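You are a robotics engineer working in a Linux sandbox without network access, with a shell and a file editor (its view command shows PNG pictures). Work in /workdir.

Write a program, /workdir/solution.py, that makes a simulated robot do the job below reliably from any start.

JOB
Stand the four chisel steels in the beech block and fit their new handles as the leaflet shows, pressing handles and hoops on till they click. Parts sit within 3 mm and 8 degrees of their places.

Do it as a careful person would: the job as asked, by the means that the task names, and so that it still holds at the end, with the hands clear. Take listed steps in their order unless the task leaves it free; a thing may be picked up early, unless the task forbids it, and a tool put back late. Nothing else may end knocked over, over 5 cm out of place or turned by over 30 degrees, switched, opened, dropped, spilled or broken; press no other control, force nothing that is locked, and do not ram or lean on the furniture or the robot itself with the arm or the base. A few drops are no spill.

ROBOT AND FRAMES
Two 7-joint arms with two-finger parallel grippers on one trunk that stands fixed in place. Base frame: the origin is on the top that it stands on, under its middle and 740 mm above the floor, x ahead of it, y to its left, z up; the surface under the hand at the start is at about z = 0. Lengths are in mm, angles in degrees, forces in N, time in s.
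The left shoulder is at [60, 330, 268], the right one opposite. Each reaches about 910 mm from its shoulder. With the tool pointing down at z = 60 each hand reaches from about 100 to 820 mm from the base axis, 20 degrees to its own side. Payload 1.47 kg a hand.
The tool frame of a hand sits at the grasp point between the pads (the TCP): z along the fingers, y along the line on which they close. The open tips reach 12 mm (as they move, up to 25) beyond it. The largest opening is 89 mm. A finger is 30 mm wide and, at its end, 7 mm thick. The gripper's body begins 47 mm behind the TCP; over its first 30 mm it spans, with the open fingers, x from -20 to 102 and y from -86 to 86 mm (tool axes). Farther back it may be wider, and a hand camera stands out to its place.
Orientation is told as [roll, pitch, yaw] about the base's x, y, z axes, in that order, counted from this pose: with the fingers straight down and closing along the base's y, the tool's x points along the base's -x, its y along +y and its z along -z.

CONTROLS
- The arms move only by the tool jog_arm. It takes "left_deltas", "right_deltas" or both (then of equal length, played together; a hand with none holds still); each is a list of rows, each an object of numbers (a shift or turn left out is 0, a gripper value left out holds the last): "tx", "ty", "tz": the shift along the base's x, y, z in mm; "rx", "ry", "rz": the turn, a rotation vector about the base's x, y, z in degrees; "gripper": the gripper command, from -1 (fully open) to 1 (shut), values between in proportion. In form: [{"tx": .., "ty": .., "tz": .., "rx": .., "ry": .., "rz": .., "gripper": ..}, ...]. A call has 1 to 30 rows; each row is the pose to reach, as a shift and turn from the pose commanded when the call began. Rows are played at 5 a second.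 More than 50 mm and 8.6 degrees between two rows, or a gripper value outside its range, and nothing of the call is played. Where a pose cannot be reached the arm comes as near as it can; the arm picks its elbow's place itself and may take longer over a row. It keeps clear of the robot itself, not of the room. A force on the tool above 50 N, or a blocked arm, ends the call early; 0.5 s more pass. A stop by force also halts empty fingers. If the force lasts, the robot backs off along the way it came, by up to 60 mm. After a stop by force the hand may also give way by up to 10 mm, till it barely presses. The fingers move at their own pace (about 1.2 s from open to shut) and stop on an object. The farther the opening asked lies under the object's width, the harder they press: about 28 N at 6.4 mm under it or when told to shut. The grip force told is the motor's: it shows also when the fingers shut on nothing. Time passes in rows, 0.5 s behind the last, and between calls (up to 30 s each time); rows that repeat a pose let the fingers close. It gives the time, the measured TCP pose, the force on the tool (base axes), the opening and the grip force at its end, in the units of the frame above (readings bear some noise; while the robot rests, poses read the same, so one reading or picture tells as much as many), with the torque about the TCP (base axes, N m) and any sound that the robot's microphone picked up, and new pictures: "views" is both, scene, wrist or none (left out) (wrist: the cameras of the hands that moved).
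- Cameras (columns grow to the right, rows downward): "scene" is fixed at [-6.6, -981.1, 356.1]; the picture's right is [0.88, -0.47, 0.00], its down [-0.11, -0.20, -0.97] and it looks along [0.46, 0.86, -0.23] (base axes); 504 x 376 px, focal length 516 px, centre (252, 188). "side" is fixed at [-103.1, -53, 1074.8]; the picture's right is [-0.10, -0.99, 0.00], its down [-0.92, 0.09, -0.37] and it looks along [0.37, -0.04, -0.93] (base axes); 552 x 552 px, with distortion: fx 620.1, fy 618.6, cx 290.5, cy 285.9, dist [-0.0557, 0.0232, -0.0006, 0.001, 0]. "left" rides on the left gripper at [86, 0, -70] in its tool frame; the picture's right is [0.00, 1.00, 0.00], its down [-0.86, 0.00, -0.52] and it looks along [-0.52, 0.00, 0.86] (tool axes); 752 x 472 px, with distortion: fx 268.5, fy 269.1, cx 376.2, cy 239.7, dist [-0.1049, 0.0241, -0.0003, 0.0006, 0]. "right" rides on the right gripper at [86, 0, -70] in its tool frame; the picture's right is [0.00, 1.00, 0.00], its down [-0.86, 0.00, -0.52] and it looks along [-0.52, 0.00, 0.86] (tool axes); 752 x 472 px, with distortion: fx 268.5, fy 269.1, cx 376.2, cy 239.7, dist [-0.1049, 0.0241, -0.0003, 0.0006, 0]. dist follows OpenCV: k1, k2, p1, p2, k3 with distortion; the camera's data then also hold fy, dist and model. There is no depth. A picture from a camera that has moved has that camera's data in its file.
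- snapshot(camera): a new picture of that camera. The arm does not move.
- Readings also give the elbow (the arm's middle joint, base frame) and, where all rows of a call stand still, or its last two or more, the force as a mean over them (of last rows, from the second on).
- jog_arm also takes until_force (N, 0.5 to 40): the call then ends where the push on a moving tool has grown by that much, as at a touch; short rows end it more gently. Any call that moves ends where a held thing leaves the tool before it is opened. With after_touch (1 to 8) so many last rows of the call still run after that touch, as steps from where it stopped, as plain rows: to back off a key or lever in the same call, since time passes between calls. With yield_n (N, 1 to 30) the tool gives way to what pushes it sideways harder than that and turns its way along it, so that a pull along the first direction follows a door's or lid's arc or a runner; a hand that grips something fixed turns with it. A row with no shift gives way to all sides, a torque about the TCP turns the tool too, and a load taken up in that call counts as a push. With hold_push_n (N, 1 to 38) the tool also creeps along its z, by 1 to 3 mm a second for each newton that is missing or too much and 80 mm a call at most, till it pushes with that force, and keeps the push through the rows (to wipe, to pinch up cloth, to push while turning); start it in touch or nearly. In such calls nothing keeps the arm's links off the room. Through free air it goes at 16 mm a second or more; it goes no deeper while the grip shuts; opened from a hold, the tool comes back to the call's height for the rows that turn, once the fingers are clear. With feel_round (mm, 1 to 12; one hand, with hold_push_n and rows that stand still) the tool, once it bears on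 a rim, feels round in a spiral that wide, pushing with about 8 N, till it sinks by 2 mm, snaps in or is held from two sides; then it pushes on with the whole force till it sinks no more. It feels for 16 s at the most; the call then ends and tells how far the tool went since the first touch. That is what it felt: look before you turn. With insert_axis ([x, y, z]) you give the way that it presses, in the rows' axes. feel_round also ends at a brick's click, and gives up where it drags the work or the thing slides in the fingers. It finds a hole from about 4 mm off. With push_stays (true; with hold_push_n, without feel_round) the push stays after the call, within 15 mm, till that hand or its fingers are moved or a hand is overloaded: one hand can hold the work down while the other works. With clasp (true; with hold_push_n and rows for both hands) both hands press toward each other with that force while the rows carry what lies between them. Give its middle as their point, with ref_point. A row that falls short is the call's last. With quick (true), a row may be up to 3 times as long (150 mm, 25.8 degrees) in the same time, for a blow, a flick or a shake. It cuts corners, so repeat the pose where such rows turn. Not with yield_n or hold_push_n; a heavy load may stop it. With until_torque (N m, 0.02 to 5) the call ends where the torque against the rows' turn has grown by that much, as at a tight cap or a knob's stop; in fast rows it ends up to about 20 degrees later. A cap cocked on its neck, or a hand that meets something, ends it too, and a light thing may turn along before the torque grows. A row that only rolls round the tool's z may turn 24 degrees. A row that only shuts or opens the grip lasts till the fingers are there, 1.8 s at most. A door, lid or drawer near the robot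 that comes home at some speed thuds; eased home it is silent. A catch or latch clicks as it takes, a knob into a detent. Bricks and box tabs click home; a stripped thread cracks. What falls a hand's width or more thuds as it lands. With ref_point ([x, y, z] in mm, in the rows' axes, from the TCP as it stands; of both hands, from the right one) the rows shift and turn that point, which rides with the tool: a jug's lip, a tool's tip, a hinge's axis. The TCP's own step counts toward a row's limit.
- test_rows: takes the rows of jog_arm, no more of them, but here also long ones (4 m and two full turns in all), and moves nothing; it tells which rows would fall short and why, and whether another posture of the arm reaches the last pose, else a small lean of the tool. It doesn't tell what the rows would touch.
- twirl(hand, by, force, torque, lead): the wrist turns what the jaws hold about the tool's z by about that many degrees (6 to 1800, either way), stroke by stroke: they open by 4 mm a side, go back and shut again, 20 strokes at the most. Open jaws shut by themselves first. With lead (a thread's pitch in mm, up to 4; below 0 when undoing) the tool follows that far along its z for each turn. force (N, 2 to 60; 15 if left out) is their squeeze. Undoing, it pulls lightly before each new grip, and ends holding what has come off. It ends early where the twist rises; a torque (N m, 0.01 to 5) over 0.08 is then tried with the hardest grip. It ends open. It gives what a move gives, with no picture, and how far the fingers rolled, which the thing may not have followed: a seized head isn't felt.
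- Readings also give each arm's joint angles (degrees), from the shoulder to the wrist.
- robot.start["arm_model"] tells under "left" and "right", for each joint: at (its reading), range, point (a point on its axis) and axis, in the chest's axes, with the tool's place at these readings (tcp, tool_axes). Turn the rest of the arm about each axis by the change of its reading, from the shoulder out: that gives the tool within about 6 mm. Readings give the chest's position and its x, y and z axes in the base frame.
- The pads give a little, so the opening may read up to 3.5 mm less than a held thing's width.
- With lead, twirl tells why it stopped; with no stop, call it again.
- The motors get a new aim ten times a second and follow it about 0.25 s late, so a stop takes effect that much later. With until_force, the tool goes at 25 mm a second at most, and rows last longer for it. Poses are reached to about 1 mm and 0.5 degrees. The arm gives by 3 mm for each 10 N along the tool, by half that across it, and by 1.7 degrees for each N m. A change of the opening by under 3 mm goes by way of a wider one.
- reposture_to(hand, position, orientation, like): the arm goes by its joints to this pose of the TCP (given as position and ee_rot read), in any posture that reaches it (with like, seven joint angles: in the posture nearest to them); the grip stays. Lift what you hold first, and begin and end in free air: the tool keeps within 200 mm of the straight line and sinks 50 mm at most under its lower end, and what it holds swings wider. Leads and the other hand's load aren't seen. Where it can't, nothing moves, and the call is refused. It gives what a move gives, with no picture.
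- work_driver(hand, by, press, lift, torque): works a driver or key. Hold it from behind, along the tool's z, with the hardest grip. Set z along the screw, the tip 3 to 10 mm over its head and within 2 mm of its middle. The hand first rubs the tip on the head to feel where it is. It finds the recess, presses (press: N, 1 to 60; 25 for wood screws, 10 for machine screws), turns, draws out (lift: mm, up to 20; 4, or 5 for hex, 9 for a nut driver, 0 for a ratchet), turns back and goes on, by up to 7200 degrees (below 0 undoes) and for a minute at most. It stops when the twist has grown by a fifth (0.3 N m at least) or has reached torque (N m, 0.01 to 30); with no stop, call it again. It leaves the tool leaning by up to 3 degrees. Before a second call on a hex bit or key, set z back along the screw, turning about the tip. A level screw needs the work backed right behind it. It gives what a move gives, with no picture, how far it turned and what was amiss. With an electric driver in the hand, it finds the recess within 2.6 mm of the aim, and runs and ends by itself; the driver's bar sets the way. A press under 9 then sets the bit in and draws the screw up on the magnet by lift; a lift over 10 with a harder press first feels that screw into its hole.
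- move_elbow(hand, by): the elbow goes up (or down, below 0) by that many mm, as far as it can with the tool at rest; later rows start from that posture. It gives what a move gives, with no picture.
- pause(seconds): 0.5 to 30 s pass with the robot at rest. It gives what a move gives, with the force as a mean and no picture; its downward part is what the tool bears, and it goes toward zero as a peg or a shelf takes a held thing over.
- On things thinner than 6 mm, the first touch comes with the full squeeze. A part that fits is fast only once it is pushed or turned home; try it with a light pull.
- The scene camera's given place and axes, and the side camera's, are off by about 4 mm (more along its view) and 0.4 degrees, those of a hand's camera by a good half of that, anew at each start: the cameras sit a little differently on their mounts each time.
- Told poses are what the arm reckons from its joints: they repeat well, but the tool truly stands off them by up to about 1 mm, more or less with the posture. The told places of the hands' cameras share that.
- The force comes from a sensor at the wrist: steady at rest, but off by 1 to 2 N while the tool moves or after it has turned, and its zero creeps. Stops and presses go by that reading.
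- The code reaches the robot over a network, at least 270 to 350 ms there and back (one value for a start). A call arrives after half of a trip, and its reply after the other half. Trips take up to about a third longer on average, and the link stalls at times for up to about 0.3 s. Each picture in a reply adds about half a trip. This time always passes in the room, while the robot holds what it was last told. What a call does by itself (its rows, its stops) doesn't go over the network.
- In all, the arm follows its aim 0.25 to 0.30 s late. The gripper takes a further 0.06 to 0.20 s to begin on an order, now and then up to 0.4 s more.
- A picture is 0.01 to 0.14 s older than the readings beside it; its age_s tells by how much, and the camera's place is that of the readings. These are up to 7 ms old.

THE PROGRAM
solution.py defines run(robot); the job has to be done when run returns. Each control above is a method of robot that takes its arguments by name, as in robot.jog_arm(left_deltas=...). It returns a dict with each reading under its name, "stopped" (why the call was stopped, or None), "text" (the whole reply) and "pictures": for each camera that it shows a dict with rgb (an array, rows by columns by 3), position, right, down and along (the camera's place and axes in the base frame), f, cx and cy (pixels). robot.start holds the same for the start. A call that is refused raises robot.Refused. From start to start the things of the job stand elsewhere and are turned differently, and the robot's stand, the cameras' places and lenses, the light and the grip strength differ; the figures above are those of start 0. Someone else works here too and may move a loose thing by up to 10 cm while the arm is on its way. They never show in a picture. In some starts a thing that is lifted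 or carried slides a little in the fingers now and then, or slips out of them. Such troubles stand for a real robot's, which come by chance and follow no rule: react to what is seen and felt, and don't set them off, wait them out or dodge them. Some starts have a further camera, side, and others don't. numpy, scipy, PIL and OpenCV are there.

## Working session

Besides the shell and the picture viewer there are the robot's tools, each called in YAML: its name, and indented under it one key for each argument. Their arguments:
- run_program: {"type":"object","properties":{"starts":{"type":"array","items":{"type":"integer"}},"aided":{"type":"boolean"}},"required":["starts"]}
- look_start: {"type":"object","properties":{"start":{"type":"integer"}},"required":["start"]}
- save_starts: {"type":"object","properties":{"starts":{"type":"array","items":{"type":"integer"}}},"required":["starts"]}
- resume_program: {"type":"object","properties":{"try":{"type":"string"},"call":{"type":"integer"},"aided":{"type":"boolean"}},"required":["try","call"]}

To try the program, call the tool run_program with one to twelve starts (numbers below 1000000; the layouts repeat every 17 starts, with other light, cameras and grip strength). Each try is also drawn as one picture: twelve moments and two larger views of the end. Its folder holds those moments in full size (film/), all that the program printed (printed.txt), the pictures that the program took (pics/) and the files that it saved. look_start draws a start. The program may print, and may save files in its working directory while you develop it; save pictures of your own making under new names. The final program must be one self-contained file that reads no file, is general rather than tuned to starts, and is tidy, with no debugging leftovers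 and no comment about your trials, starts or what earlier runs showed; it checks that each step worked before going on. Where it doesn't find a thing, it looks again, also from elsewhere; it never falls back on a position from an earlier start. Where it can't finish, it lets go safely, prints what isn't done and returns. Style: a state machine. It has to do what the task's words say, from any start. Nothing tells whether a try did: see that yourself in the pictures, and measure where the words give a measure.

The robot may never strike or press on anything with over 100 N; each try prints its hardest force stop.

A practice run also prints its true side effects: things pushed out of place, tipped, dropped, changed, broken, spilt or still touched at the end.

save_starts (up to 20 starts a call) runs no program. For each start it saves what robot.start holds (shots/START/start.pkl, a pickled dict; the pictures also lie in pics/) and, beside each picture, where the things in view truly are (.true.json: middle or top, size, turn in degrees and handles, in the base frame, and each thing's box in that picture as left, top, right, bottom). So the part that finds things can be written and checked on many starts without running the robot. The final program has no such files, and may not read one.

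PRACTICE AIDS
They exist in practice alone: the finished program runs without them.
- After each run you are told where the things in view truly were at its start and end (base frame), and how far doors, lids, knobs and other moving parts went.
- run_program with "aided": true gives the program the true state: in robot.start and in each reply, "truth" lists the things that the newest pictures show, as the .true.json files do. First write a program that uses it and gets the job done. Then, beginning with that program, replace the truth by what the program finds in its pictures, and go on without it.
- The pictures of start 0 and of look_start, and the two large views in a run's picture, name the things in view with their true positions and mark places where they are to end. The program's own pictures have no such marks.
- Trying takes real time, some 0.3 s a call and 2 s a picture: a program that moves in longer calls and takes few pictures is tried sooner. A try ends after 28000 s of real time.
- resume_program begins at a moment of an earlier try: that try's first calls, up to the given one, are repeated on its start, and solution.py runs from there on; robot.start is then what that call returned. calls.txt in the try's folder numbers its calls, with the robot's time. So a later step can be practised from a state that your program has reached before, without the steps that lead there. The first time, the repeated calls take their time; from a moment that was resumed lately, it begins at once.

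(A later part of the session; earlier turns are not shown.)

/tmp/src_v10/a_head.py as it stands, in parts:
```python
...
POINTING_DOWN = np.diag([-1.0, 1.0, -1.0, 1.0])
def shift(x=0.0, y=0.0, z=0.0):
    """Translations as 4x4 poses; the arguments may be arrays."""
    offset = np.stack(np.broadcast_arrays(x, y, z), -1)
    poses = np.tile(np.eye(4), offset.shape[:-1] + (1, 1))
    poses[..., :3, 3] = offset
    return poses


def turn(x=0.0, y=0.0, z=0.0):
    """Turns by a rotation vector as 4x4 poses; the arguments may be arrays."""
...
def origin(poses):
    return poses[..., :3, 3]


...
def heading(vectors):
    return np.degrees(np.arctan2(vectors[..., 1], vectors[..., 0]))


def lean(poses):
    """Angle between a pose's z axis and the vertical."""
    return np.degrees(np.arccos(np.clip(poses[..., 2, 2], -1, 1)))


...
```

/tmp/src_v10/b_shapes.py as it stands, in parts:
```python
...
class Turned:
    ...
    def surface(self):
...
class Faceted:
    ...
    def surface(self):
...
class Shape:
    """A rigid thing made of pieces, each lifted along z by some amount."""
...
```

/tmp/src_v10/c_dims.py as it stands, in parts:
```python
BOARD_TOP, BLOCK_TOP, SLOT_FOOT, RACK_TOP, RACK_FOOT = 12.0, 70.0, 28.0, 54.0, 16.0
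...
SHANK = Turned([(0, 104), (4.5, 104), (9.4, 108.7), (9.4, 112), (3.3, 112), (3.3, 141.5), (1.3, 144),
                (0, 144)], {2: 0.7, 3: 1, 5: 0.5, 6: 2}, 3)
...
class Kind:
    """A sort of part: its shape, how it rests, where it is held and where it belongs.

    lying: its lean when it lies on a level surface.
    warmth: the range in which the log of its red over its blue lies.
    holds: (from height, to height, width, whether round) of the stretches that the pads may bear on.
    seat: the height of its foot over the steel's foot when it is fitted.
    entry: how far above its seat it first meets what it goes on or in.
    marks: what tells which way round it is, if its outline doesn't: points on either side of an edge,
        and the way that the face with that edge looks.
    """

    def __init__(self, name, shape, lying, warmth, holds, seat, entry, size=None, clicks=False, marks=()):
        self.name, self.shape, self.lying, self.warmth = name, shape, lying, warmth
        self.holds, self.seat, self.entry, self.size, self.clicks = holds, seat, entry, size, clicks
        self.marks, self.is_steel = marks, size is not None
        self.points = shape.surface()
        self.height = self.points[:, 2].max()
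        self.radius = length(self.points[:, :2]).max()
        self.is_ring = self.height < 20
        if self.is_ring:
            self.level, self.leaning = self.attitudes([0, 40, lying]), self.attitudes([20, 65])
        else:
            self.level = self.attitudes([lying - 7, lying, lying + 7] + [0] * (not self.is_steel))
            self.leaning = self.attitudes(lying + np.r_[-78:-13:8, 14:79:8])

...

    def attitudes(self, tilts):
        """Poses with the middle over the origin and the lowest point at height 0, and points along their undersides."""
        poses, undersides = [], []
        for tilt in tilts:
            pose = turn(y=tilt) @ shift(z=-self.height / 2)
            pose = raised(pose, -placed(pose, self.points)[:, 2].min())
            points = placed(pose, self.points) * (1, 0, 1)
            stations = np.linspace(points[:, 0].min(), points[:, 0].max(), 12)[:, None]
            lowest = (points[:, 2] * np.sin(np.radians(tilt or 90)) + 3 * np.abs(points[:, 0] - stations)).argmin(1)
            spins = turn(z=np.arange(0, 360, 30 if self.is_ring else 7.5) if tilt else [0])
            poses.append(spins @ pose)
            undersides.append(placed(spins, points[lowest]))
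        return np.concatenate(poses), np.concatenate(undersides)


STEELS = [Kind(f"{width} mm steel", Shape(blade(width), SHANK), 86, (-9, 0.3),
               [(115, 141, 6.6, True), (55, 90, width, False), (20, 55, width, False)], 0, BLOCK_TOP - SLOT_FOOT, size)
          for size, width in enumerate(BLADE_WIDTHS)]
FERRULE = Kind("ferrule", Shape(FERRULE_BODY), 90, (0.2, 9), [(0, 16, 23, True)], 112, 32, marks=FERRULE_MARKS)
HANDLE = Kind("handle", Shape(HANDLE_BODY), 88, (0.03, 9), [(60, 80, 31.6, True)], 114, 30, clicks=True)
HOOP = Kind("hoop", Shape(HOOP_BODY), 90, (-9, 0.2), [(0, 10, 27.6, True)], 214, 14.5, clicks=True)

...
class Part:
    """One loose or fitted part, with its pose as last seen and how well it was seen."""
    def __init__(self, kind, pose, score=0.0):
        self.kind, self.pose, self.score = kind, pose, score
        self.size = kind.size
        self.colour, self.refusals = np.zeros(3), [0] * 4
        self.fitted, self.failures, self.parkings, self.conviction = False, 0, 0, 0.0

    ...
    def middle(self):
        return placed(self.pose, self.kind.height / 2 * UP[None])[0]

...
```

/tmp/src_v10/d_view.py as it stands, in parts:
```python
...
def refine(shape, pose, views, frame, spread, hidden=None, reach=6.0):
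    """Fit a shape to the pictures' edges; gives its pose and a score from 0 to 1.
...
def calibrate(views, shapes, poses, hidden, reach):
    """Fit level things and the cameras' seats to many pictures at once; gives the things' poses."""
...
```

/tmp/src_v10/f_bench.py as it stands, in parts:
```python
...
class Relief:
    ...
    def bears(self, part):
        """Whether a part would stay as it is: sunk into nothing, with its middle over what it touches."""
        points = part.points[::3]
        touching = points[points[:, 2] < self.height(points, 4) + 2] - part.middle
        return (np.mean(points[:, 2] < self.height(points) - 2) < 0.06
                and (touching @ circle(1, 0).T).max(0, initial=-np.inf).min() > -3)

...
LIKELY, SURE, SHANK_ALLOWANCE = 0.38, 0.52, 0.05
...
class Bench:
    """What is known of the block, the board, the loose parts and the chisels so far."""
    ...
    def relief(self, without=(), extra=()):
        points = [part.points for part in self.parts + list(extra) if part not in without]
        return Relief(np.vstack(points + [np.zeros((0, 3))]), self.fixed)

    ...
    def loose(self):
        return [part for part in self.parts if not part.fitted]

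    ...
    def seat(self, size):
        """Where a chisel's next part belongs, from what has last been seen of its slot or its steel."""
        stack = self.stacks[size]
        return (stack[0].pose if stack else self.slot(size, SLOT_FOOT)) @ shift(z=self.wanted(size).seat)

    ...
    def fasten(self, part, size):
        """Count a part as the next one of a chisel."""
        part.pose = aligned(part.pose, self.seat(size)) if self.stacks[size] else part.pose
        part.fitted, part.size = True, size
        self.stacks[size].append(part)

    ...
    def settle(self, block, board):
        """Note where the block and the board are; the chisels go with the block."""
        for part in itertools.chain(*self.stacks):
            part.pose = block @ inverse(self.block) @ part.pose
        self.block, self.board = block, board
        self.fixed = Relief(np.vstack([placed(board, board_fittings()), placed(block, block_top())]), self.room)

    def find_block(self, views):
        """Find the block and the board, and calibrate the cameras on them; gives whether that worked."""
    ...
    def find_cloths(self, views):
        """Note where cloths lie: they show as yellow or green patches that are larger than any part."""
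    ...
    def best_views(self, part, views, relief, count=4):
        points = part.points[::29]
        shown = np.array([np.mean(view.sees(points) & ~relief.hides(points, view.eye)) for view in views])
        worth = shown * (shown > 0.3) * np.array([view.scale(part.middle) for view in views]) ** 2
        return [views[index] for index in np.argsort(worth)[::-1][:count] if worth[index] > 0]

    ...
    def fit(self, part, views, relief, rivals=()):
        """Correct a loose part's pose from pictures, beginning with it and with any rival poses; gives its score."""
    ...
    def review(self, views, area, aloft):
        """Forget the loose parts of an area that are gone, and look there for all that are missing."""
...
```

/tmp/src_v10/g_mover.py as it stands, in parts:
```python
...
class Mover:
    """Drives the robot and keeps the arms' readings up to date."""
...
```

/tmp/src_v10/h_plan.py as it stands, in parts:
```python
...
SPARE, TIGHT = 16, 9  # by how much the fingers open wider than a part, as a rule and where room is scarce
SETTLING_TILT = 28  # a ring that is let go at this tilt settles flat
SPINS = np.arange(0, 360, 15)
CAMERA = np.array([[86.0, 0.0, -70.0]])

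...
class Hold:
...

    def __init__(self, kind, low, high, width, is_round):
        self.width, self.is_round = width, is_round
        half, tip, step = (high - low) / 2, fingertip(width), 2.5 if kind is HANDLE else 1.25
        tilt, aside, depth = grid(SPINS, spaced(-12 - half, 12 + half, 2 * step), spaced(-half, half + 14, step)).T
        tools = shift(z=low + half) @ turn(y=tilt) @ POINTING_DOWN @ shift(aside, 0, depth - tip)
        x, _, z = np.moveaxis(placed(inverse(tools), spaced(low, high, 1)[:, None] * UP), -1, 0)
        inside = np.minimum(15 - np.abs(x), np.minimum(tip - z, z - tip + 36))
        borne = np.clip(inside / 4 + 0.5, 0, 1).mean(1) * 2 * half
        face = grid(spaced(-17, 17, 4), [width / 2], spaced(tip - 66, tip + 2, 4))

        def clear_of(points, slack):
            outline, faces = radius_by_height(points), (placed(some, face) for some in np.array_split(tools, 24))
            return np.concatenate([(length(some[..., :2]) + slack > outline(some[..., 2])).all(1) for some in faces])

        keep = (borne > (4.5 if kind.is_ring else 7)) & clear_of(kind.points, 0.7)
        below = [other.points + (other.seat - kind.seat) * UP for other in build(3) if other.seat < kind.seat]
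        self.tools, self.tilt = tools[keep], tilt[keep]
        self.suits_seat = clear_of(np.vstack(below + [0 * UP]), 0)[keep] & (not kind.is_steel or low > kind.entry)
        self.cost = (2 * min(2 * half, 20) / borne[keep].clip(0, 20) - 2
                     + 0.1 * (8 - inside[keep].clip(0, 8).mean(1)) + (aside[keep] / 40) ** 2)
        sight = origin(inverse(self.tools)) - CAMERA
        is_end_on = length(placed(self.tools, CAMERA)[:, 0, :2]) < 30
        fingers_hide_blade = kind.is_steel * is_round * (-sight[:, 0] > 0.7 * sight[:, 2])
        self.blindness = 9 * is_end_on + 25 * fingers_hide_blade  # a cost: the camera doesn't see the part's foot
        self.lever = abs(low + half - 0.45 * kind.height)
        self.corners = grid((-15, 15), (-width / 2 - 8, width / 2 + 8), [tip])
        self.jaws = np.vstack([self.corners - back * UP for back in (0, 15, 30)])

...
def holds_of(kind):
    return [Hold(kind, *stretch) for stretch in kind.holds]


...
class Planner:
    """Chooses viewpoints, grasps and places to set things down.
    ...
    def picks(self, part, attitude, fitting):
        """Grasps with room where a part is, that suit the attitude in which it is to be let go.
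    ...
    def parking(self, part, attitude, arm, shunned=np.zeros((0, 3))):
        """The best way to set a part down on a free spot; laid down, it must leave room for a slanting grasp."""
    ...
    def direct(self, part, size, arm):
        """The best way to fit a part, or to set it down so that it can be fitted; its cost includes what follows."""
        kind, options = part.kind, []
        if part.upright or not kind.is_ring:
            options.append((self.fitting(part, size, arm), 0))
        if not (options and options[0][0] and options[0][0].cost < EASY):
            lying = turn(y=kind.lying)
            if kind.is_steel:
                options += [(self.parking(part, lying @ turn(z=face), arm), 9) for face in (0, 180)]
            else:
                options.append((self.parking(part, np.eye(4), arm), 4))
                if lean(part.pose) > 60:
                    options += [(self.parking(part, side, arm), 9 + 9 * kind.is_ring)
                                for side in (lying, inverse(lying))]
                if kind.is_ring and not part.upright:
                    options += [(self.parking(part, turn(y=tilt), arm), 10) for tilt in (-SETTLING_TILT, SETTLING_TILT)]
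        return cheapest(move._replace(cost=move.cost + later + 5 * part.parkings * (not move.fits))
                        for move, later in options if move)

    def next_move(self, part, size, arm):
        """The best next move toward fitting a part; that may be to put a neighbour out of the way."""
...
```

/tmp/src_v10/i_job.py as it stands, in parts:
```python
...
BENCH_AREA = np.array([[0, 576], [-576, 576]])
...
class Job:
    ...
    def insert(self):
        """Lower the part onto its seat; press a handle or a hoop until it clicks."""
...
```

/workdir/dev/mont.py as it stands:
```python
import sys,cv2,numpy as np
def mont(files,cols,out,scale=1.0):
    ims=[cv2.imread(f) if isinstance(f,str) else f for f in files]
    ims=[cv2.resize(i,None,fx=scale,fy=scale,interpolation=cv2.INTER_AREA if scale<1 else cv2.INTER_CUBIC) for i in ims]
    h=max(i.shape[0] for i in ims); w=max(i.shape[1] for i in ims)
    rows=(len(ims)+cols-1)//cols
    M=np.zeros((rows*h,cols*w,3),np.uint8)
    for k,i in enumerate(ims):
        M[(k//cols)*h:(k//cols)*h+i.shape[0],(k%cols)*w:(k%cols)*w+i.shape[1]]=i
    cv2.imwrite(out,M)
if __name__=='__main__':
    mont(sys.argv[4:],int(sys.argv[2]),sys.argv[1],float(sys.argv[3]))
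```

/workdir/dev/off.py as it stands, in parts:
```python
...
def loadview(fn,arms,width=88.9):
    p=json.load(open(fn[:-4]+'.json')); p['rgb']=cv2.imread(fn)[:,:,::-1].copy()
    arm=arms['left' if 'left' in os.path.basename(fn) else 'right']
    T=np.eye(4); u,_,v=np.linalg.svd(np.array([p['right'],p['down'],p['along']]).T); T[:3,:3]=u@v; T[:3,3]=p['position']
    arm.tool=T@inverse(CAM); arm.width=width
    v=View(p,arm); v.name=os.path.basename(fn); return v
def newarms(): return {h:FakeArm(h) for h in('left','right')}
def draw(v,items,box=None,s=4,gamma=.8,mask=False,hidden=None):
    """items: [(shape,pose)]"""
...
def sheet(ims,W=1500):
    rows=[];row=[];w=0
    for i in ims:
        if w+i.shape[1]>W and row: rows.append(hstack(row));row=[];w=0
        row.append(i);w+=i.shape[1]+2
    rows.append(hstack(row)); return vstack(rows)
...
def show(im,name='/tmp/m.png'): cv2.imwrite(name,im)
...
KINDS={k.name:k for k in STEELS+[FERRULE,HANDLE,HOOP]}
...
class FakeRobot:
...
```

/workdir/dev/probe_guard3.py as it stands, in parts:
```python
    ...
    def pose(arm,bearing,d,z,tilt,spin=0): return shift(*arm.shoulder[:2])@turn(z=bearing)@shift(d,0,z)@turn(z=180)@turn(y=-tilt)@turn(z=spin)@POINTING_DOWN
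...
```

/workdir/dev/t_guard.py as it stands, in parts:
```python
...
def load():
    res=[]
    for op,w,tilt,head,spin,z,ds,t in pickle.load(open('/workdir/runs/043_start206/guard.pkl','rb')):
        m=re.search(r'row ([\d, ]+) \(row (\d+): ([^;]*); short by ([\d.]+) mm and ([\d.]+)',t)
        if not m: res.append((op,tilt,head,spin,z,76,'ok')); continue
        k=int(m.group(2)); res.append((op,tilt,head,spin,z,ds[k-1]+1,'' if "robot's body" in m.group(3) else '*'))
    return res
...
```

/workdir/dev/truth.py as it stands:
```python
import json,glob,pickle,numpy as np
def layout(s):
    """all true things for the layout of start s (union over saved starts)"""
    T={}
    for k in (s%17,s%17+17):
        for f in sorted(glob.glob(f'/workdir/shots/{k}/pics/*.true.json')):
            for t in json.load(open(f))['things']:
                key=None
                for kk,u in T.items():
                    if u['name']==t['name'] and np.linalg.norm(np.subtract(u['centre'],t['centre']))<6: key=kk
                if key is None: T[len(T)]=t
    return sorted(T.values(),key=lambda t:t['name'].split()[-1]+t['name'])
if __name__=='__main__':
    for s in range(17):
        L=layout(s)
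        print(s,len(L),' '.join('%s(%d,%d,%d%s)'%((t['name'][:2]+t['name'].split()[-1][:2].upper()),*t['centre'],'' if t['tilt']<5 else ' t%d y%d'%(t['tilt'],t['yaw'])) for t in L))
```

```bash
cd /workdir; cat > dev/t_228.py <<'E'
from off import *
d='/workdir/runs/045_start228/pics/'
arms=newarms()
def L(*ns,w=88.9): return [loadview(glob.glob(d+'%03d_*.png'%n)[0],arms,w) for n in ns]
def bench():
    B=Bench()
    if os.path.exists('/tmp/b228.pkl'):
        b,bo,parts,mounts=pickle.load(open('/tmp/b228.pkl','rb'))
        for k in arms: arms[k].mount=mounts[k]
        B.settle(b,bo)
        for n,p,sc,col in parts: B.parts.append(Part(KINDS[n],p,sc)); B.parts[-1].colour=col
    else:
        V=L(5,7,10,12,16,20,23,28,31,33,36,38,42,45); B.find_block(V); B.review(V,BENCH_AREA,False)
        B.calibrate(V,[p for p in B.parts if p.upright and p.score>SURE and not p.kind.is_steel],4)
        pickle.dump((B.block,B.board,[(p.kind.name,p.pose,p.score,p.colour) for p in B.parts],{k:a.mount for k,a in arms.items()}),open('/tmp/b228.pkl','wb'))
    for p in B.parts:
        if p.kind.is_steel and p.upright: p.pose=B.seat(p.size); B.fasten(p,p.size)
    return B
def desc(p): return '%s mid %s lean %.1f head %.1f edge-up %.2f score %.3f'%(p.kind.name,p.middle.round(1),lean(p.pose),heading(p.pose[:3,2]),p.pose[2,1],p.score)
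if __name__=='__main__':
    B=bench()
    for p in B.parts:
        if p.kind.is_steel: print(desc(p))
    st=[p for p in B.loose() if p.kind.is_steel]
    for p in st: B.parts.remove(p)
    for name,ns in (('first',(113,115,117)),('near1',(130,132,135,138)),('near2',(203,205,208,210)),('survey3',(217,219,221,224,226,250,252,254))):
        V=L(*[n for n in ns if glob.glob(d+'%03d_*.png'%n)])
        t=time.time(); B.review(V,np.array([[400,576],[220,400]]),True)
        st=[p for p in B.loose() if p.kind.is_steel]
        print(name,[desc(p) for p in st],'%.1fs'%(time.time()-t))
        for p in st:
            pickle.dump(p.pose,open('/tmp/pose_%s.pkl'%name,'wb'))
            for ns2 in {'first':[(113,),(113,115)],'near1':[(142,),(142,144),(186,),(186,188),(186,188,190)],'near2':[(213,),(213,215)],'survey3':[(213,),(213,215)]}[name]:
                V=L(*ns2); q=Part(p.kind,p.pose); rel=B.relief([p]); B.fit(q,V,rel)
                print('   ',ns2,desc(q),'whole %.3f'%refine(q.kind.shape,q.pose,V,q.pose,[.2]*6,rel.hides,1)[1],'shank %.3f'%refine(Shape(SHANK),q.pose,V,q.pose,[.2]*6,rel.hides,1)[1])
            B.parts.remove(p)
E
timeout 550 python dev/t_228.py
```

```text
10 mm steel mid [335.6  17.5  99.9] lean 0.0 head -120.0 edge-up 0.00 score 0.600
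16 mm steel mid [335.6 -60.5  99.9] lean 0.0 head -120.0 edge-up 0.00 score 0.557
22 mm steel mid [ 335.6 -138.5   99.8] lean 0.0 head -120.0 edge-up 0.00 score 0.587
30 mm steel mid [501.9 300.7   9.9] lean 89.2 head 171.5 edge-up 0.51 score 0.572
first ['30 mm steel mid [502.1 301.    9.1] lean 90.3 head 171.0 edge-up 0.50 score 0.599'] 1.1s
    (113,) 30 mm steel mid [502.1 301.    9.1] lean 90.3 head 171.0 edge-up 0.50 score 0.000 whole 0.000 shank 0.000
    (113, 115) 30 mm steel mid [502.2 300.7   8.7] lean 89.9 head 170.9 edge-up 0.50 score 0.508 whole 0.615 shank 0.458
near1 [] 14.8s
near2 [] 16.9s
survey3 [] 17.2s
```

```bash
cd /workdir; cat > dev/t_228b.py <<'E'
from t_228 import *
B=bench()
st=[p for p in B.loose() if p.kind.is_steel][0]; B.parts.remove(st); kind=st.kind; rel=B.relief()
ims=[]
for ns in ((130,132,135,138),(142,144),(186,),(186,188,190),(203,205,208,210),(213,),(213,215),(217,219,221,224,226)):
    V=L(*ns); best=None
    for head in (165,170,175,180):
      for c in ((505,303),(510,307),(505,309)):
        q=Part(kind,shift(*c,15)@turn(z=head)@turn(y=90)@turn(z=90)@shift(z=-72)); VV=B.best_views(q,V,rel); B.fit(q,VV,rel)
        if best is None or q.score>best.score: best=q
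    q=best
    print(ns,desc(q),'whole %.3f'%refine(q.kind.shape,q.pose,VV,q.pose,[.2]*6,rel.hides,1)[1],'shank %.3f'%refine(Shape(SHANK),q.pose,VV,q.pose,[.2]*6,rel.hides,1)[1],'bears',rel.bears(q))
    pickle.dump(q.pose,open('/tmp/pose_%d.pkl'%ns[0],'wb'))
    ims+=[draw(v,[(kind.shape,q.pose)],s=3,gamma=1.3) for v in VV[:2]]
show(sheet(ims))
E
timeout 550 python dev/t_228b.py
```

```text
(130, 132, 135, 138) 30 mm steel mid [508.8 306.9  14.5] lean 90.1 head 171.5 edge-up 1.00 score 0.615 whole 0.616 shank 0.615 bears True
(142, 144) 30 mm steel mid [508.9 307.1  14.4] lean 90.2 head 171.6 edge-up 1.00 score 0.633 whole 0.632 shank 0.641 bears True
(186,) 30 mm steel mid [508.9 307.1  14.2] lean 90.5 head 171.4 edge-up 1.00 score 0.535 whole 0.531 shank 0.561 bears True
(186, 188, 190) 30 mm steel mid [508.9 306.9  14.5] lean 90.1 head 171.6 edge-up 1.00 score 0.598 whole 0.598 shank 0.639 bears True
(203, 205, 208, 210) 30 mm steel mid [510.3 306.7  14. ] lean 90.0 head 170.9 edge-up 1.00 score 0.593 whole 0.593 shank 0.628 bears True
(213,) 30 mm steel mid [510.8 305.7  14.4] lean 90.4 head 170.3 edge-up 1.00 score 0.576 whole 0.612 shank 0.526 bears True
(213, 215) 30 mm steel mid [511.  306.5  13.4] lean 90.1 head 170.7 edge-up 1.00 score 0.616 whole 0.621 shank 0.566 bears True
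(217, 219, 221, 224, 226) 30 mm steel mid [510.4 306.8  13.9] lean 90.1 head 171.0 edge-up 1.00 score 0.614 whole 0.614 shank 0.596 bears True
```

View /tmp/m.png

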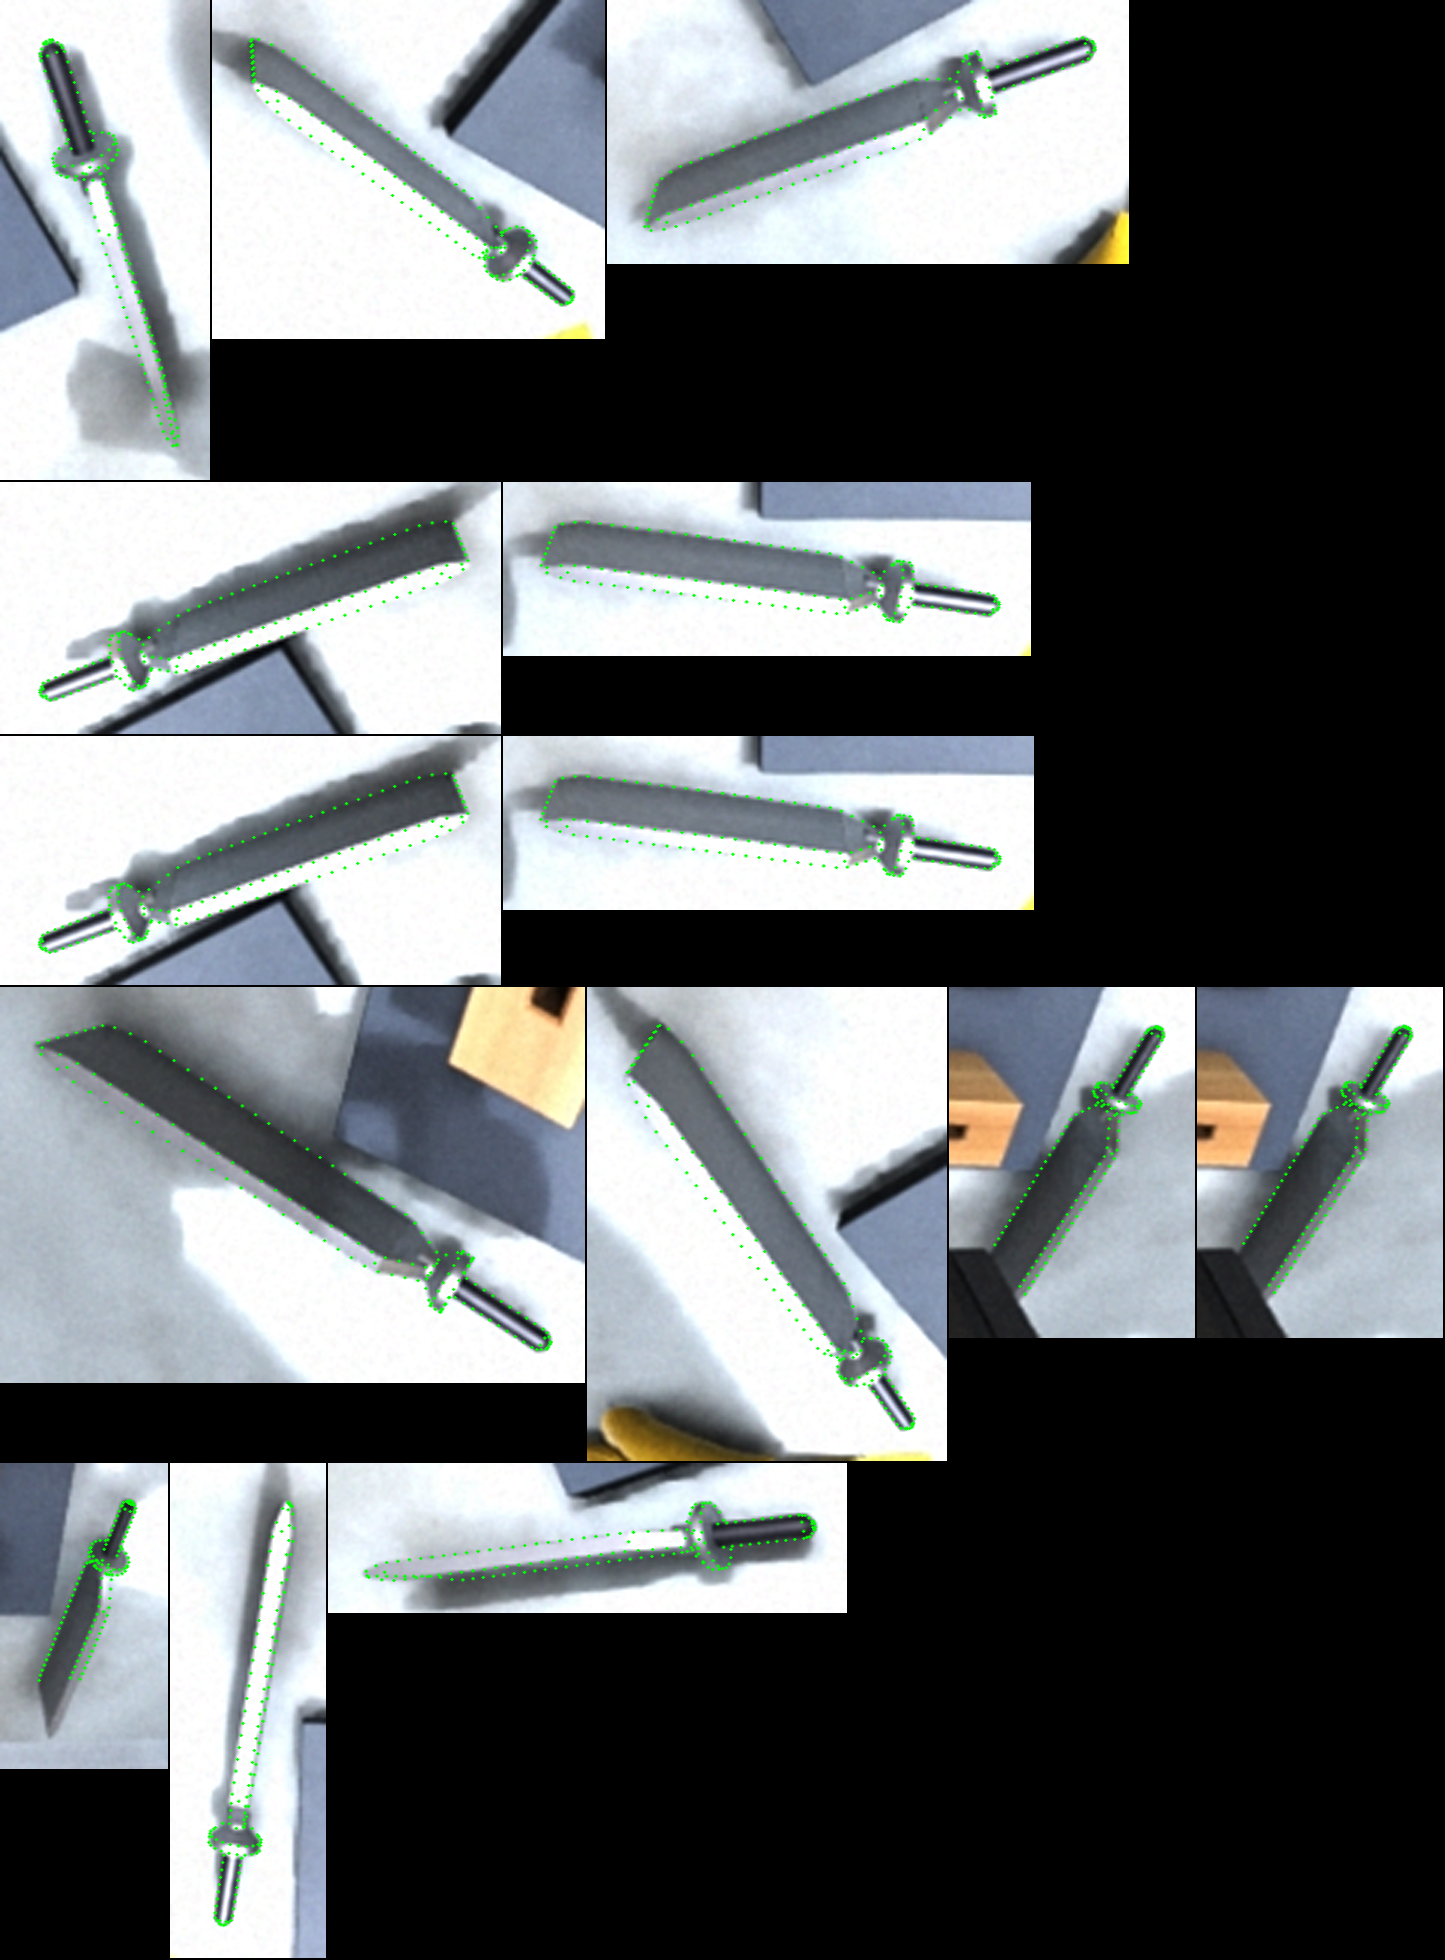

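```bash
cd /workdir; python - <<'E'
import sys; sys.path.insert(0,'dev'); from sub import sub
sub('c_dims.py','''            self.level = self.attitudes([lying - 7, lying, lying + 7] + [0] * (not self.is_steel))
''','''            narrowest = 90 if self.is_steel else 0  # a steel may rest on its edge, a handle on its end
            self.level = self.attitudes([lying - 7, lying, lying + 7, narrowest], rolls=[0, 0, 0, 90])
''')
sub('c_dims.py','''    def attitudes(self, tilts):''','''    def attitudes(self, tilts, rolls=0):''')
sub('c_dims.py','''        for tilt in tilts:
            pose = turn(y=tilt) @ shift(z=-self.height / 2)
''','''        for tilt, roll in np.broadcast(tilts, rolls):
            pose = turn(y=tilt) @ turn(z=roll) @ shift(z=-self.height / 2)
''')
E
bash dev/build.sh; timeout 550 python dev/t_228.py
cat > dev/t_228c.py <<'E'
from t_228 import *
B=bench(); mv=Mover(FakeRobot(0)); P=Planner(B,mv.arms)
B.find_cloths(L(5,7,10,12,16,20,23,28,31,33,36,38,42,45))
st=[p for p in B.loose() if p.kind.is_steel][0]
for f in ('first','130','203'):
    st.pose=pickle.load(open('/tmp/pose_%s.pkl'%f,'rb')); t=time.time()
    m=P.next_move(st,3,mv.arms[0])
    print(f,desc(st),'| cost %.1f fits %s width %.1f opening %.0f tilt %.0f slope %.0f'%(m.cost,m.fits,m.width,m.opening,180-lean(m.pick),np.degrees(np.arcsin(m.pick[2,1]))),'tcp in part',origin(m.grasp).round(1),'goal',origin(m.goal).round(),'lean %.0f edge-up %.2f'%(lean(m.goal),m.goal[2,1]),'%.1fs'%(time.time()-t))
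E
timeout 200 python dev/t_228c.py
```

```text
10 mm steel mid [335.6  17.5  99.9] lean 0.0 head -120.0 edge-up 0.00 score 0.600
16 mm steel mid [335.6 -60.5  99.9] lean 0.0 head -120.0 edge-up 0.00 score 0.557
22 mm steel mid [ 335.6 -138.5   99.8] lean 0.0 head -120.0 edge-up 0.00 score 0.587
30 mm steel mid [501.9 300.7   9.9] lean 89.2 head 171.5 edge-up 0.51 score 0.572
first ['30 mm steel mid [502.1 301.    9.1] lean 90.3 head 171.0 edge-up 0.50 score 0.599'] 1.5s
    (113,) 30 mm steel mid [502.1 301.    9.1] lean 90.3 head 171.0 edge-up 0.50 score 0.000 whole 0.000 shank 0.000
    (113, 115) 30 mm steel mid [502.2 300.7   8.7] lean 89.9 head 170.9 edge-up 0.50 score 0.508 whole 0.615 shank 0.458
near1 ['30 mm steel mid [508.8 306.9  14.5] lean 90.1 head 171.5 edge-up 1.00 score 0.605'] 2.2s
    (142,) 30 mm steel mid [508.9 307.2  14.2] lean 90.4 head 171.5 edge-up 1.00 score 0.636 whole 0.636 shank 0.611
    (142, 144) 30 mm steel mid [508.9 307.1  14.4] lean 90.2 head 171.6 edge-up 1.00 score 0.631 whole 0.632 shank 0.640
    (186,) 30 mm steel mid [508.9 307.2  14. ] lean 90.5 head 171.4 edge-up 1.00 score 0.531 whole 0.533 shank 0.557
    (186, 188) 30 mm steel mid [508.9 307.   14.4] lean 90.2 head 171.6 edge-up 1.00 score 0.578 whole 0.576 shank 0.610
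    (186, 188, 190) 30 mm steel mid [508.9 306.9  14.5] lean 90.1 head 171.6 edge-up 1.00 score 0.596 whole 0.597 shank 0.638
near2 ['30 mm steel mid [510.3 306.7  14. ] lean 90.0 head 170.9 edge-up 1.00 score 0.580'] 2.2s
    (213,) 30 mm steel mid [511.  306.1  13.9] lean 90.3 head 170.4 edge-up 1.00 score 0.576 whole 0.611 shank 0.526
    (213, 215) 30 mm steel mid [511.  306.6  13.3] lean 90.0 head 170.7 edge-up 1.00 score 0.616 whole 0.621 shank 0.566
survey3 ['30 mm steel mid [510.4 306.7  14.2] lean 90.2 head 170.9 edge-up 1.00 score 0.612'] 2.5s
    (213,) 30 mm steel mid [511. 306.  14.] lean 90.3 head 170.4 edge-up 1.00 score 0.575 whole 0.612 shank 0.525
    (213, 215) 30 mm steel mid [511.  306.6  13.3] lean 90.1 head 170.7 edge-up 1.00 score 0.616 whole 0.622 shank 0.566
first 30 mm steel mid [502.1 301.    9.1] lean 90.3 head 171.0 edge-up 0.50 score 0.572 | cost 18.3 fits True width 6.6 opening 16 tilt 30 slope 0 tcp in part [-19.3  11.1 140.9] goal [ 336. -216.   28.] lean 0 edge-up 0.00 2.3s
130 30 mm steel mid [508.8 306.9  14.5] lean 90.1 head 171.5 edge-up 1.00 score 0.572 | cost 15.5 fits True width 6.6 opening 23 tilt 30 slope -0 tcp in part [  0.   17.8 141.1] goal [ 336. -216.   28.] lean 0 edge-up -0.00 1.6s
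203 30 mm steel mid [510.3 306.7  14. ] lean 90.0 head 170.9 edge-up 1.00 score 0.572 | cost 15.5 fits True width 6.6 opening 23 tilt 30 slope -0 tcp in part [  0.   17.8 141.1] goal [ 336. -216.   28.] lean 0 edge-up -0.00 1.6s
```

```bash
cd /workdir; python - <<'E'
import sys; sys.path.insert(0,'dev'); from sub import sub
sub('c_dims.py','''    holds: (from height, to height, width, whether round) of the stretches that the pads may bear on.
''','''    holds: (from height, to height, width, roll) of the stretches that the pads may bear on; round ones have no roll.
''')
sub('c_dims.py','''               [(115, 141, 6.6, True), (55, 90, width, False), (20, 55, width, False)], 0, BLOCK_TOP - SLOT_FOOT, size)
''','''               [(115, 141, 6.6, None), (55, 90, width, 0), (20, 55, width, 0), (40, 80, 5, 90)],
               0, BLOCK_TOP - SLOT_FOOT, size)
''')
sub('c_dims.py','[(0, 16, 23, True)]','[(0, 16, 23, None)]')
sub('c_dims.py','[(60, 80, 31.6, True)]','[(60, 80, 31.6, None)]')
sub('c_dims.py','[(0, 10, 27.6, True)]','[(0, 10, 27.6, None)]')
sub('h_plan.py','''    def __init__(self, kind, low, high, width, is_round):
        self.width, self.is_round = width, is_round
''','''    def __init__(self, kind, low, high, width, roll):
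        self.width, self.is_round = width, roll is None
''')
sub('h_plan.py','''        tools = shift(z=low + half) @ turn(y=tilt) @ POINTING_DOWN @ shift(aside, 0, depth - tip)
''','''        tools = shift(z=low + half) @ turn(z=roll or 0) @ turn(y=tilt) @ POINTING_DOWN @ shift(aside, 0, depth - tip)
''')
sub('h_plan.py','''        keep = (borne > (4.5 if kind.is_ring else 7)) & clear_of(kind.points, 0.7)
''','''        rounded = kind.points if self.is_round else Shape(SHANK).surface()
        keep = (borne > (4.5 if kind.is_ring else 7)) & clear_of(rounded, 0.7)
''')
sub('h_plan.py','kind.is_steel * is_round *','kind.is_steel * self.is_round *')
sub('h_plan.py','''SETTLING_TILT = 28  # a ring that is let go at this tilt settles flat
''','''SETTLING_TILT = 28  # a ring that is let go at this tilt settles flat
SETTLING_ROLLS = (72, -72)  # and so does a steel at these rolls
''')
sub('h_plan.py','''                options += [(self.parking(part, lying @ turn(z=face), arm), 9) for face in (0, 180)]
''','''                rolls = (0, 180) + SETTLING_ROLLS * bool(abs(part.pose[2, 1]) > 0.7)
                options += [(self.parking(part, lying @ turn(z=roll), arm), 9) for roll in rolls]
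''')
E
bash dev/build.sh; timeout 200 python dev/t_228c.py; cat dev/hooks.py | head -70; grep -h "gripper_width\|width" runs/038_start152/log.txt | head -20
```

```text
first 30 mm steel mid [502.1 301.    9.1] lean 90.3 head 171.0 edge-up 0.50 score 0.572 | cost 18.3 fits True width 6.6 opening 16 tilt 30 slope 0 tcp in part [-19.3  11.1 140.9] goal [ 336. -216.   28.] lean 0 edge-up 0.00 2.5s
130 30 mm steel mid [508.8 306.9  14.5] lean 90.1 head 171.5 edge-up 1.00 score 0.572 | cost 15.5 fits True width 6.6 opening 23 tilt 30 slope -0 tcp in part [  0.   17.8 141.1] goal [ 336. -216.   28.] lean 0 edge-up -0.00 2.9s
203 30 mm steel mid [510.3 306.7  14. ] lean 90.0 head 170.9 edge-up 1.00 score 0.572 | cost 15.5 fits True width 6.6 opening 23 tilt 30 slope -0 tcp in part [  0.   17.8 141.1] goal [ 336. -216.   28.] lean 0 edge-up -0.00 3.0s
"""development wrapper: logs to log.txt, saves overlays in dbg/"""
import sys,os,time,pickle,re,inspect,resource,traceback
sys.path.insert(0,'/workdir/dev')
import numpy as np, cv2
cv2.setNumThreads(1)
def install(M):
    np.set_printoptions(precision=1,suppress=True,linewidth=200)
    os.makedirs('dbg',exist_ok=True); F=open('log.txt','w',buffering=1); S=dict(n=0,t=0,k=0,truth={})
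    def log(*a): print(*a,file=F)
    class Abort(BaseException): pass
    S.update(Abort=Abort,said=[],rec=[])
    def pr(*a):
        log('!!',*a,*([S['last']] if re.search('short of its goal|was stopped',a[0]) else [])); S['said'].append(re.sub(r'\d+ mm short','',a[0])[:45])
        if len(S['said'])<=5 or re.match('All|Not',a[0]): print('#%d'%S['n'],a[0][:80])
        if S['said'].count(S['said'][-1])>=30 or len(S['said'])>60: raise Abort()
    M.print=pr
    reh=M.Mover.rehearse
    def rh(self,arm,poses):
        try: reh(self,arm,poses)
        except M.Setback: log('    REHEARSAL failed',arm.name,M.origin(poses[-1]),S['verdict'][S['verdict'].find('('):][:120],arm.joints); raise
    M.Mover.rehearse=rh
    init=M.Mover.__init__
    class Proxy:
        def __init__(s,r): s.r=r
        def __getattr__(s,k): return getattr(s.r,k)
        def test_rows(s,**kw):
            S['n']+=1; S['verdict']='(refused'; r=s.r.test_rows(**kw); S['verdict']=r['text']; return r
    M.Mover.__init__=lambda self,robot:init(self,Proxy(robot))
    def record(tag,kind,pose,views,**more):
        S['rec'].append(dict(tag=tag,n=S['n'],kind=kind.name,pose=pose,truth=S['truth'],views=[(v.arm.name,M.origin(v.told),v.tool,v.width,v.arm.mount) for v in views],**more))
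    call=M.Mover.call
    def c(self,control,**kw):
        S['n']+=1
        try: r=call(self,control,**kw)
        except M.Setback as e: log(' #%d refused'%S['n'],e); raise
        S['t']=r.get('t',0); h=re.findall(r'heard[^\n]*|out of reach[^\n]*',r['text'])
        name='left' if 'left_deltas' in kw or kw.get('hand')=='left' else 'right'
        S['last']=(name,r[name+'_joint angles'],r[name+'_position'],r[name+'_wrist_force'],[l for l in r['text'].split('\n') if ': [' not in l][:4])
        if r['stopped'] or h or 'until_force' in kw or sys._getframe(2).f_code.co_name=='take':
            log('   #%d'%S['n'],control,kw.get('until_force',''),'STOP %s'%re.sub(r'stopped in | \(\w+ hand\)|the force on the tool changed.*','',r['stopped'])[:50] if r['stopped'] else '',*h,np.array(r[name+'_position']),'F',np.array(r[name+'_wrist_force']),'w',r[name+'_gripper_width'])
        if r.get('truth'): S['truth']=r['truth']
        return r
    M.Mover.call=c
    def crop(v,shape,pose,hidden):
        P,px,n,w=[i[0] for i in v.outline(shape,pose[None])]
        if hidden is not None and len(P): w=w*~hidden(P,v.eye)
        if not len(px): return None
        lo=np.clip(px.min(0)-14,0,[700,420]).astype(int); hi=np.clip(px.max(0)+14,lo+20,[752,472]).astype(int); s=min(4,420/max(hi-lo))
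        im=cv2.resize(v.rgb[lo[1]:hi[1],lo[0]:hi[0],::-1],None,fx=s,fy=s,interpolation=cv2.INTER_CUBIC); im=(255*(im/255.)**.8).astype(np.uint8)
        for u in ((px[w>.2]-lo+.5)*s-.5): cv2.circle(im,(int(u[0]*16),int(u[1]*16)),12,(0,255,0),-1,cv2.LINE_AA,4)
        return im
    def save(tag,views,shape,pose,hidden,score):
        for j,v in enumerate(views[:2]):
            im=crop(v,shape,pose,hidden)
            if im is None: continue
            cv2.putText(im,'%d %s %.2f'%(S['n'],tag,score),(2,12),0,.42,(0,0,255),1,cv2.LINE_AA); S['k']+=1
            cv2.imwrite('dbg/%03d_%03d_%s.jpg'%(S['n'],S['k'],tag),im)
    def true_near(kind,mid):
        key={'ferrule':'ferrule','handle':'handle','hoop':'hoop'}.get(kind.name,'chisel')
        T=S['truth']; T=T.get('things',[]) if isinstance(T,dict) else T
        T=[t for t in T if key in t['name']]
        if not T: return ''
        t=min(T,key=lambda t:np.linalg.norm(t['centre']-mid)); d=np.array(t['centre'])-mid
        return 'TRUE%s t%d'%(np.round(d,1),t['tilt'])+(' y%d'%t['yaw'] if kind.is_steel else '') if np.linalg.norm(d)<40 else ''
    refine=M.refine
    def rf(shape,pose,views,frame,spread,hidden=None,reach=6.0):
        p,sc=refine(shape,pose,views,frame,spread,hidden,reach); who=sys._getframe(1).f_code.co_name
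        if who in('sight_slot','is_in_place') or who=='shows' and sc<.36:
            m=M.inverse(frame)@p@M.inverse(pose)@frame
            log('   ',who,'%.2f'%sc,M.origin(m),M.rotation_vector(m),*([M.origin(frame)] if who=='shows' else []))
```

```bash
cd /workdir; cat >> dev/t_228c.py <<'E'
for roll in (0,72,-72):
    m=P.parking(st,turn(y=86)@turn(z=roll),mv.arms[0])
    print(roll,m and ('cost %.1f fits %s width %.1f opening %.0f tilt %.0f slope %.0f'%(m.cost,m.fits,m.width,m.opening,180-lean(m.pick),np.degrees(np.arcsin(m.pick[2,1]))),'tcp in part',origin(m.grasp).round(1),'goal',origin(m.goal).round(),'lean %.0f edge-up %.2f'%(lean(m.goal),m.goal[2,1])))
    R=P.picks(st,turn(y=86)@turn(z=roll),False); print([(round(r[0],1),r[3]) for r in R[:5]])
h=holds_of(st.kind)[3]; print(len(h.tools),h.cost.min(),h.suits_seat.sum())
E
timeout 200 python dev/t_228c.py;  grep -h " w [0-9]\.[0-9]" runs/038_start1*/log.txt | awk '{print $NF}' | sort | uniq -c
```

```text
first 30 mm steel mid [502.1 301.    9.1] lean 90.3 head 171.0 edge-up 0.50 score 0.572 | cost 18.3 fits True width 6.6 opening 16 tilt 30 slope 0 tcp in part [-19.3  11.1 140.9] goal [ 336. -216.   28.] lean 0 edge-up 0.00 2.6s
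130 30 mm steel mid [508.8 306.9  14.5] lean 90.1 head 171.5 edge-up 1.00 score 0.572 | cost 15.5 fits True width 6.6 opening 23 tilt 30 slope -0 tcp in part [  0.   17.8 141.1] goal [ 336. -216.   28.] lean 0 edge-up -0.00 2.9s
203 30 mm steel mid [510.3 306.7  14. ] lean 90.0 head 170.9 edge-up 1.00 score 0.572 | cost 15.5 fits True width 6.6 opening 23 tilt 30 slope -0 tcp in part [  0.   17.8 141.1] goal [ 336. -216.   28.] lean 0 edge-up -0.00 2.9s
0 ('cost 9.6 fits False width 6.6 opening 23 tilt 0 slope -0', 'tcp in part', array([  0. ,  23.2, 130.5]), 'goal', array([240., -72.,  13.]), 'lean 86 edge-up 1.00')
[(np.float64(2.9), 6.6), (np.float64(3.7), 6.6), (np.float64(4.4), 6.6), (np.float64(4.7), 6.6), (np.float64(4.8), 6.6)]
72 ('cost 10.9 fits False width 5.0 opening 21 tilt 8 slope -8', 'tcp in part', array([-3.2, 22.8, 45.2]), 'goal', array([360., 189.,  26.]), 'lean 86 edge-up 0.90')
[(np.float64(4.6), 5), (np.float64(4.8), 5), (np.float64(4.9), 5), (np.float64(5.0), 5), (np.float64(5.3), 5)]
-72 ('cost 9.5 fits False width 5.0 opening 21 tilt 15 slope -0', 'tcp in part', array([ 0. , 23.3, 48.7]), 'goal', array([222., 101.,  26.]), 'lean 86 edge-up 0.95')
[(np.float64(4.8), 5), (np.float64(4.9), 5), (np.float64(5.0), 5), (np.float64(5.2), 5), (np.float64(5.3), 5)]
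11541 0.16930564948760543 0
      4 0.0
      6 155.1
      8 155.2
      4 155.3
      5 155.4
      4 155.5
      6 155.6
      3 155.8
      1 30.6
      1 32.5
      1 32.8
      1 33.5
      2 33.7
      1 40.7
      1 41.2
      1 41.3
      1 41.5
      3 42.0
      1 42.3
      1 42.5
      1 42.7
      1 45.0
      1 45.7
      4 6.6
     13 6.7
     34 6.8
      5 6.9
```

```bash
cd /workdir; python - <<'E'
import sys; sys.path.insert(0,'dev'); from sub import sub
sub('h_plan.py','''                rolls = (0, 180) + SETTLING_ROLLS * bool(abs(part.pose[2, 1]) > 0.7)
                options += [(self.parking(part, lying @ turn(z=roll), arm), 9) for roll in rolls]
''','''                options += [(self.parking(part, lying @ turn(z=face), arm), 9) for face in (0, 180)]
                if abs(part.pose[2, 1]) > 0.7:  # on its edge: it is best taken by its flats and laid over
                    options += [(self.parking(part, lying @ turn(z=roll), arm), 0) for roll in SETTLING_ROLLS]
''')
E
bash dev/build.sh; timeout 200 python dev/t_228c.py | head -3; head -3 runs/045_start228/calls.txt; cat runs/045_start228/pics/121_left.json | head -c 600; echo; sed -n 70,200p dev/hooks.py
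```

```text
first 30 mm steel mid [502.1 301.    9.1] lean 90.3 head 171.0 edge-up 0.50 score 0.572 | cost 18.3 fits True width 6.6 opening 16 tilt 30 slope 0 tcp in part [-19.3  11.1 140.9] goal [ 336. -216.   28.] lean 0 edge-up 0.00 2.5s
130 30 mm steel mid [508.8 306.9  14.5] lean 90.1 head 171.5 edge-up 1.00 score 0.572 | cost 8.8 fits False width 5.0 opening 21 tilt 8 slope 8 tcp in part [-3.  21.6 60. ] goal [290.  98.  26.] lean 86 edge-up 0.98 2.8s
203 30 mm steel mid [510.3 306.7  14. ] lean 90.0 head 170.9 edge-up 1.00 score 0.572 | cost 9.5 fits False width 5.0 opening 21 tilt 15 slope -0 tcp in part [ 0.  23.3 48.7] goal [222. 101.  26.] lean 86 edge-up 0.95 2.8s
1 5.9 s jog_arm
2 8.4 s reposture_to
3 8.7 s test_rows
{"position": [624.7, 292.4, 130.9], "right": [-0.1515, -0.9828, 0.1059], "down": [-0.8418, 0.1845, 0.5073], "along": [-0.5182, -0.0123, -0.8553], "f": 268.5, "cx": 376.2, "cy": 239.7, "fy": 269.1, "dist": [-0.1049, 0.0241, -0.0003, 0.0006, 0], "model": "radial", "age_s": 0.041}
            log('   ',who,'%.2f'%sc,M.origin(m),M.rotation_vector(m),*([M.origin(frame)] if who=='shows' else []))
            if who!='is_in_place': save(who.replace('sight_',''),views,shape,p,hidden,sc)
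        return p,sc
    M.refine=rf
    fh=M.find_held
    def fhd(kind,view,expected,pivot):
        p,sc=fh(kind,view,expected,pivot); m=M.inverse(pivot)@p@M.inverse(expected)@pivot
        log('    held','%.2f'%sc,M.origin(m),M.rotation_vector(m),true_near(kind,M.Part(kind,p).middle),*(['my y%.0f'%(M.heading(p[:3,0])-90)] if kind.is_steel else [])); record('held',kind,p,[view],start=expected,frame=pivot); save('held',[view],kind.shape,p,None,sc)
        return p,sc
    M.find_held=fhd
    bf=M.best_fit
    def bft(shape,starts,views,frame,spread,hidden=None,reach=6.0):
        p,sc=bf(shape,starts,views,frame,spread,hidden,reach); fr=sys._getframe(1); who=fr.f_code.co_name
        if who in('sight_chisel','check'):
            m=M.inverse(frame)@p; L=fr.f_locals; kind=L['part'].kind if who=='check' else L['stack'][-1].kind
            mid=M.Part(kind,p if who=='check' else p@M.shift(z=kind.seat)).middle
            log('   ',who,'%.2f'%sc,M.placed(M.inverse(frame),mid[None])[0],'axis',np.degrees(m[:2,2]),mid,true_near(kind,mid)); record(who,kind,p,views,frame=frame); save(who.replace('sight_',''),views,shape,p,hidden,sc)
        return p,sc
    M.best_fit=bft
    fit=M.Bench.fit
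    def ft(self,part,views,relief,rivals=()):
        before=part.middle; sc=fit(self,part,views,relief,rivals)
        if sys._getframe(1).f_code.co_name=='confirm':
            log('    fit',part.kind.name,len(views),'%.2f'%sc,part.middle,'d',part.middle-before,'lean %.0f'%M.lean(part.pose),true_near(part.kind,part.middle),*(['my y%.0f'%(M.heading(part.pose[:3,0])-90)] if part.kind.is_steel and part.upright else [])); save('fit',views,part.kind.shape,part.pose,relief.hides,sc)
        return sc
    M.Bench.fit=ft
    ori=M.Bench.orient
    def orient(self,part,views):
        l,c=M.lean(part.pose),part.conviction; ax=part.pose[:3,2]; ori(self,part,views)
        log('    orient',part.kind.name,'lean %.0f'%M.lean(part.pose),'FLIPPED' if ax@part.pose[:3,0 if part.kind.is_steel else 2]<0 else '','conv %.2f -> %.2f'%(c,part.conviction),true_near(part.kind,part.middle)); record('orient',part.kind,part.pose,views)
    M.Bench.orient=orient
    nm=M.Planner.next_move
    def nmv(self,*a):
        m=nm(self,*a)
        if m:
            tl=lambda T:'%+d'%((180-M.lean(T))*np.sign(T[2,0]+1e-6))
            log('    plan',m.part.kind.name,m.arm.name,'%.1f'%m.cost,'fit' if m.fits else 'PARK %s'%M.origin(m.goal),tl(m.pick),tl(m.goal@m.grasp),'w',m.width,m.opening,'z %.1f'%m.pick[2,3])
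        return m
    M.Planner.next_move=nmv
    def wrap(name):
        f=getattr(M.Job,name)
        def g(self,*a):
            if name in('recover','survey','search_nearby','let_go','finish','try_again','nudge','lay_over'): log('#%d t%.0f'%(S['n'],S['t']),name)
            if name=='locate': log('#%d t%.0f locate'%(S['n'],S['t']),self.part.kind.name,self.part.middle,'-> slot',self.size)
            if name in('survey','search_nearby','choose'):
                try: pickle.dump(dict(block=self.bench.block,board=self.bench.board,mounts=[a.mount for a in self.mover.arms],parts=[(p.kind.name,p.pose,p.score,p.size,p.fitted,p.colour) for p in self.bench.parts]),open('dbg/state%03d.pkl'%S['n'],'wb'))
                except Exception: pass
            r=f(self,*a)
            if name in('survey','search_nearby'): log('    found',' '.join('%s(%d,%d,%d)%.2f'%(p.kind.name[:3],*p.middle[:2],M.lean(p.pose),p.score) for p in self.bench.parts if not p.fitted),'missing',[k.name for k in self.bench.missing()])
            return r
        g.__name__=name; setattr(M.Job,name,g)
    for n in('survey','search_nearby','choose','locate','recover','finish','let_go','try_again','nudge','lay_over'):
        if hasattr(M.Job,n): wrap(n)
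    def done():
        pickle.dump(S['rec'],open('dbg/rec.pkl','wb')); print(len(S['said'])-1,'troubles','calls',S['n'],'t %.0f'%S['t'],'cpu %.0f'%time.process_time(),'MB',resource.getrusage(0).ru_maxrss//1024)
    return S,log,done
```

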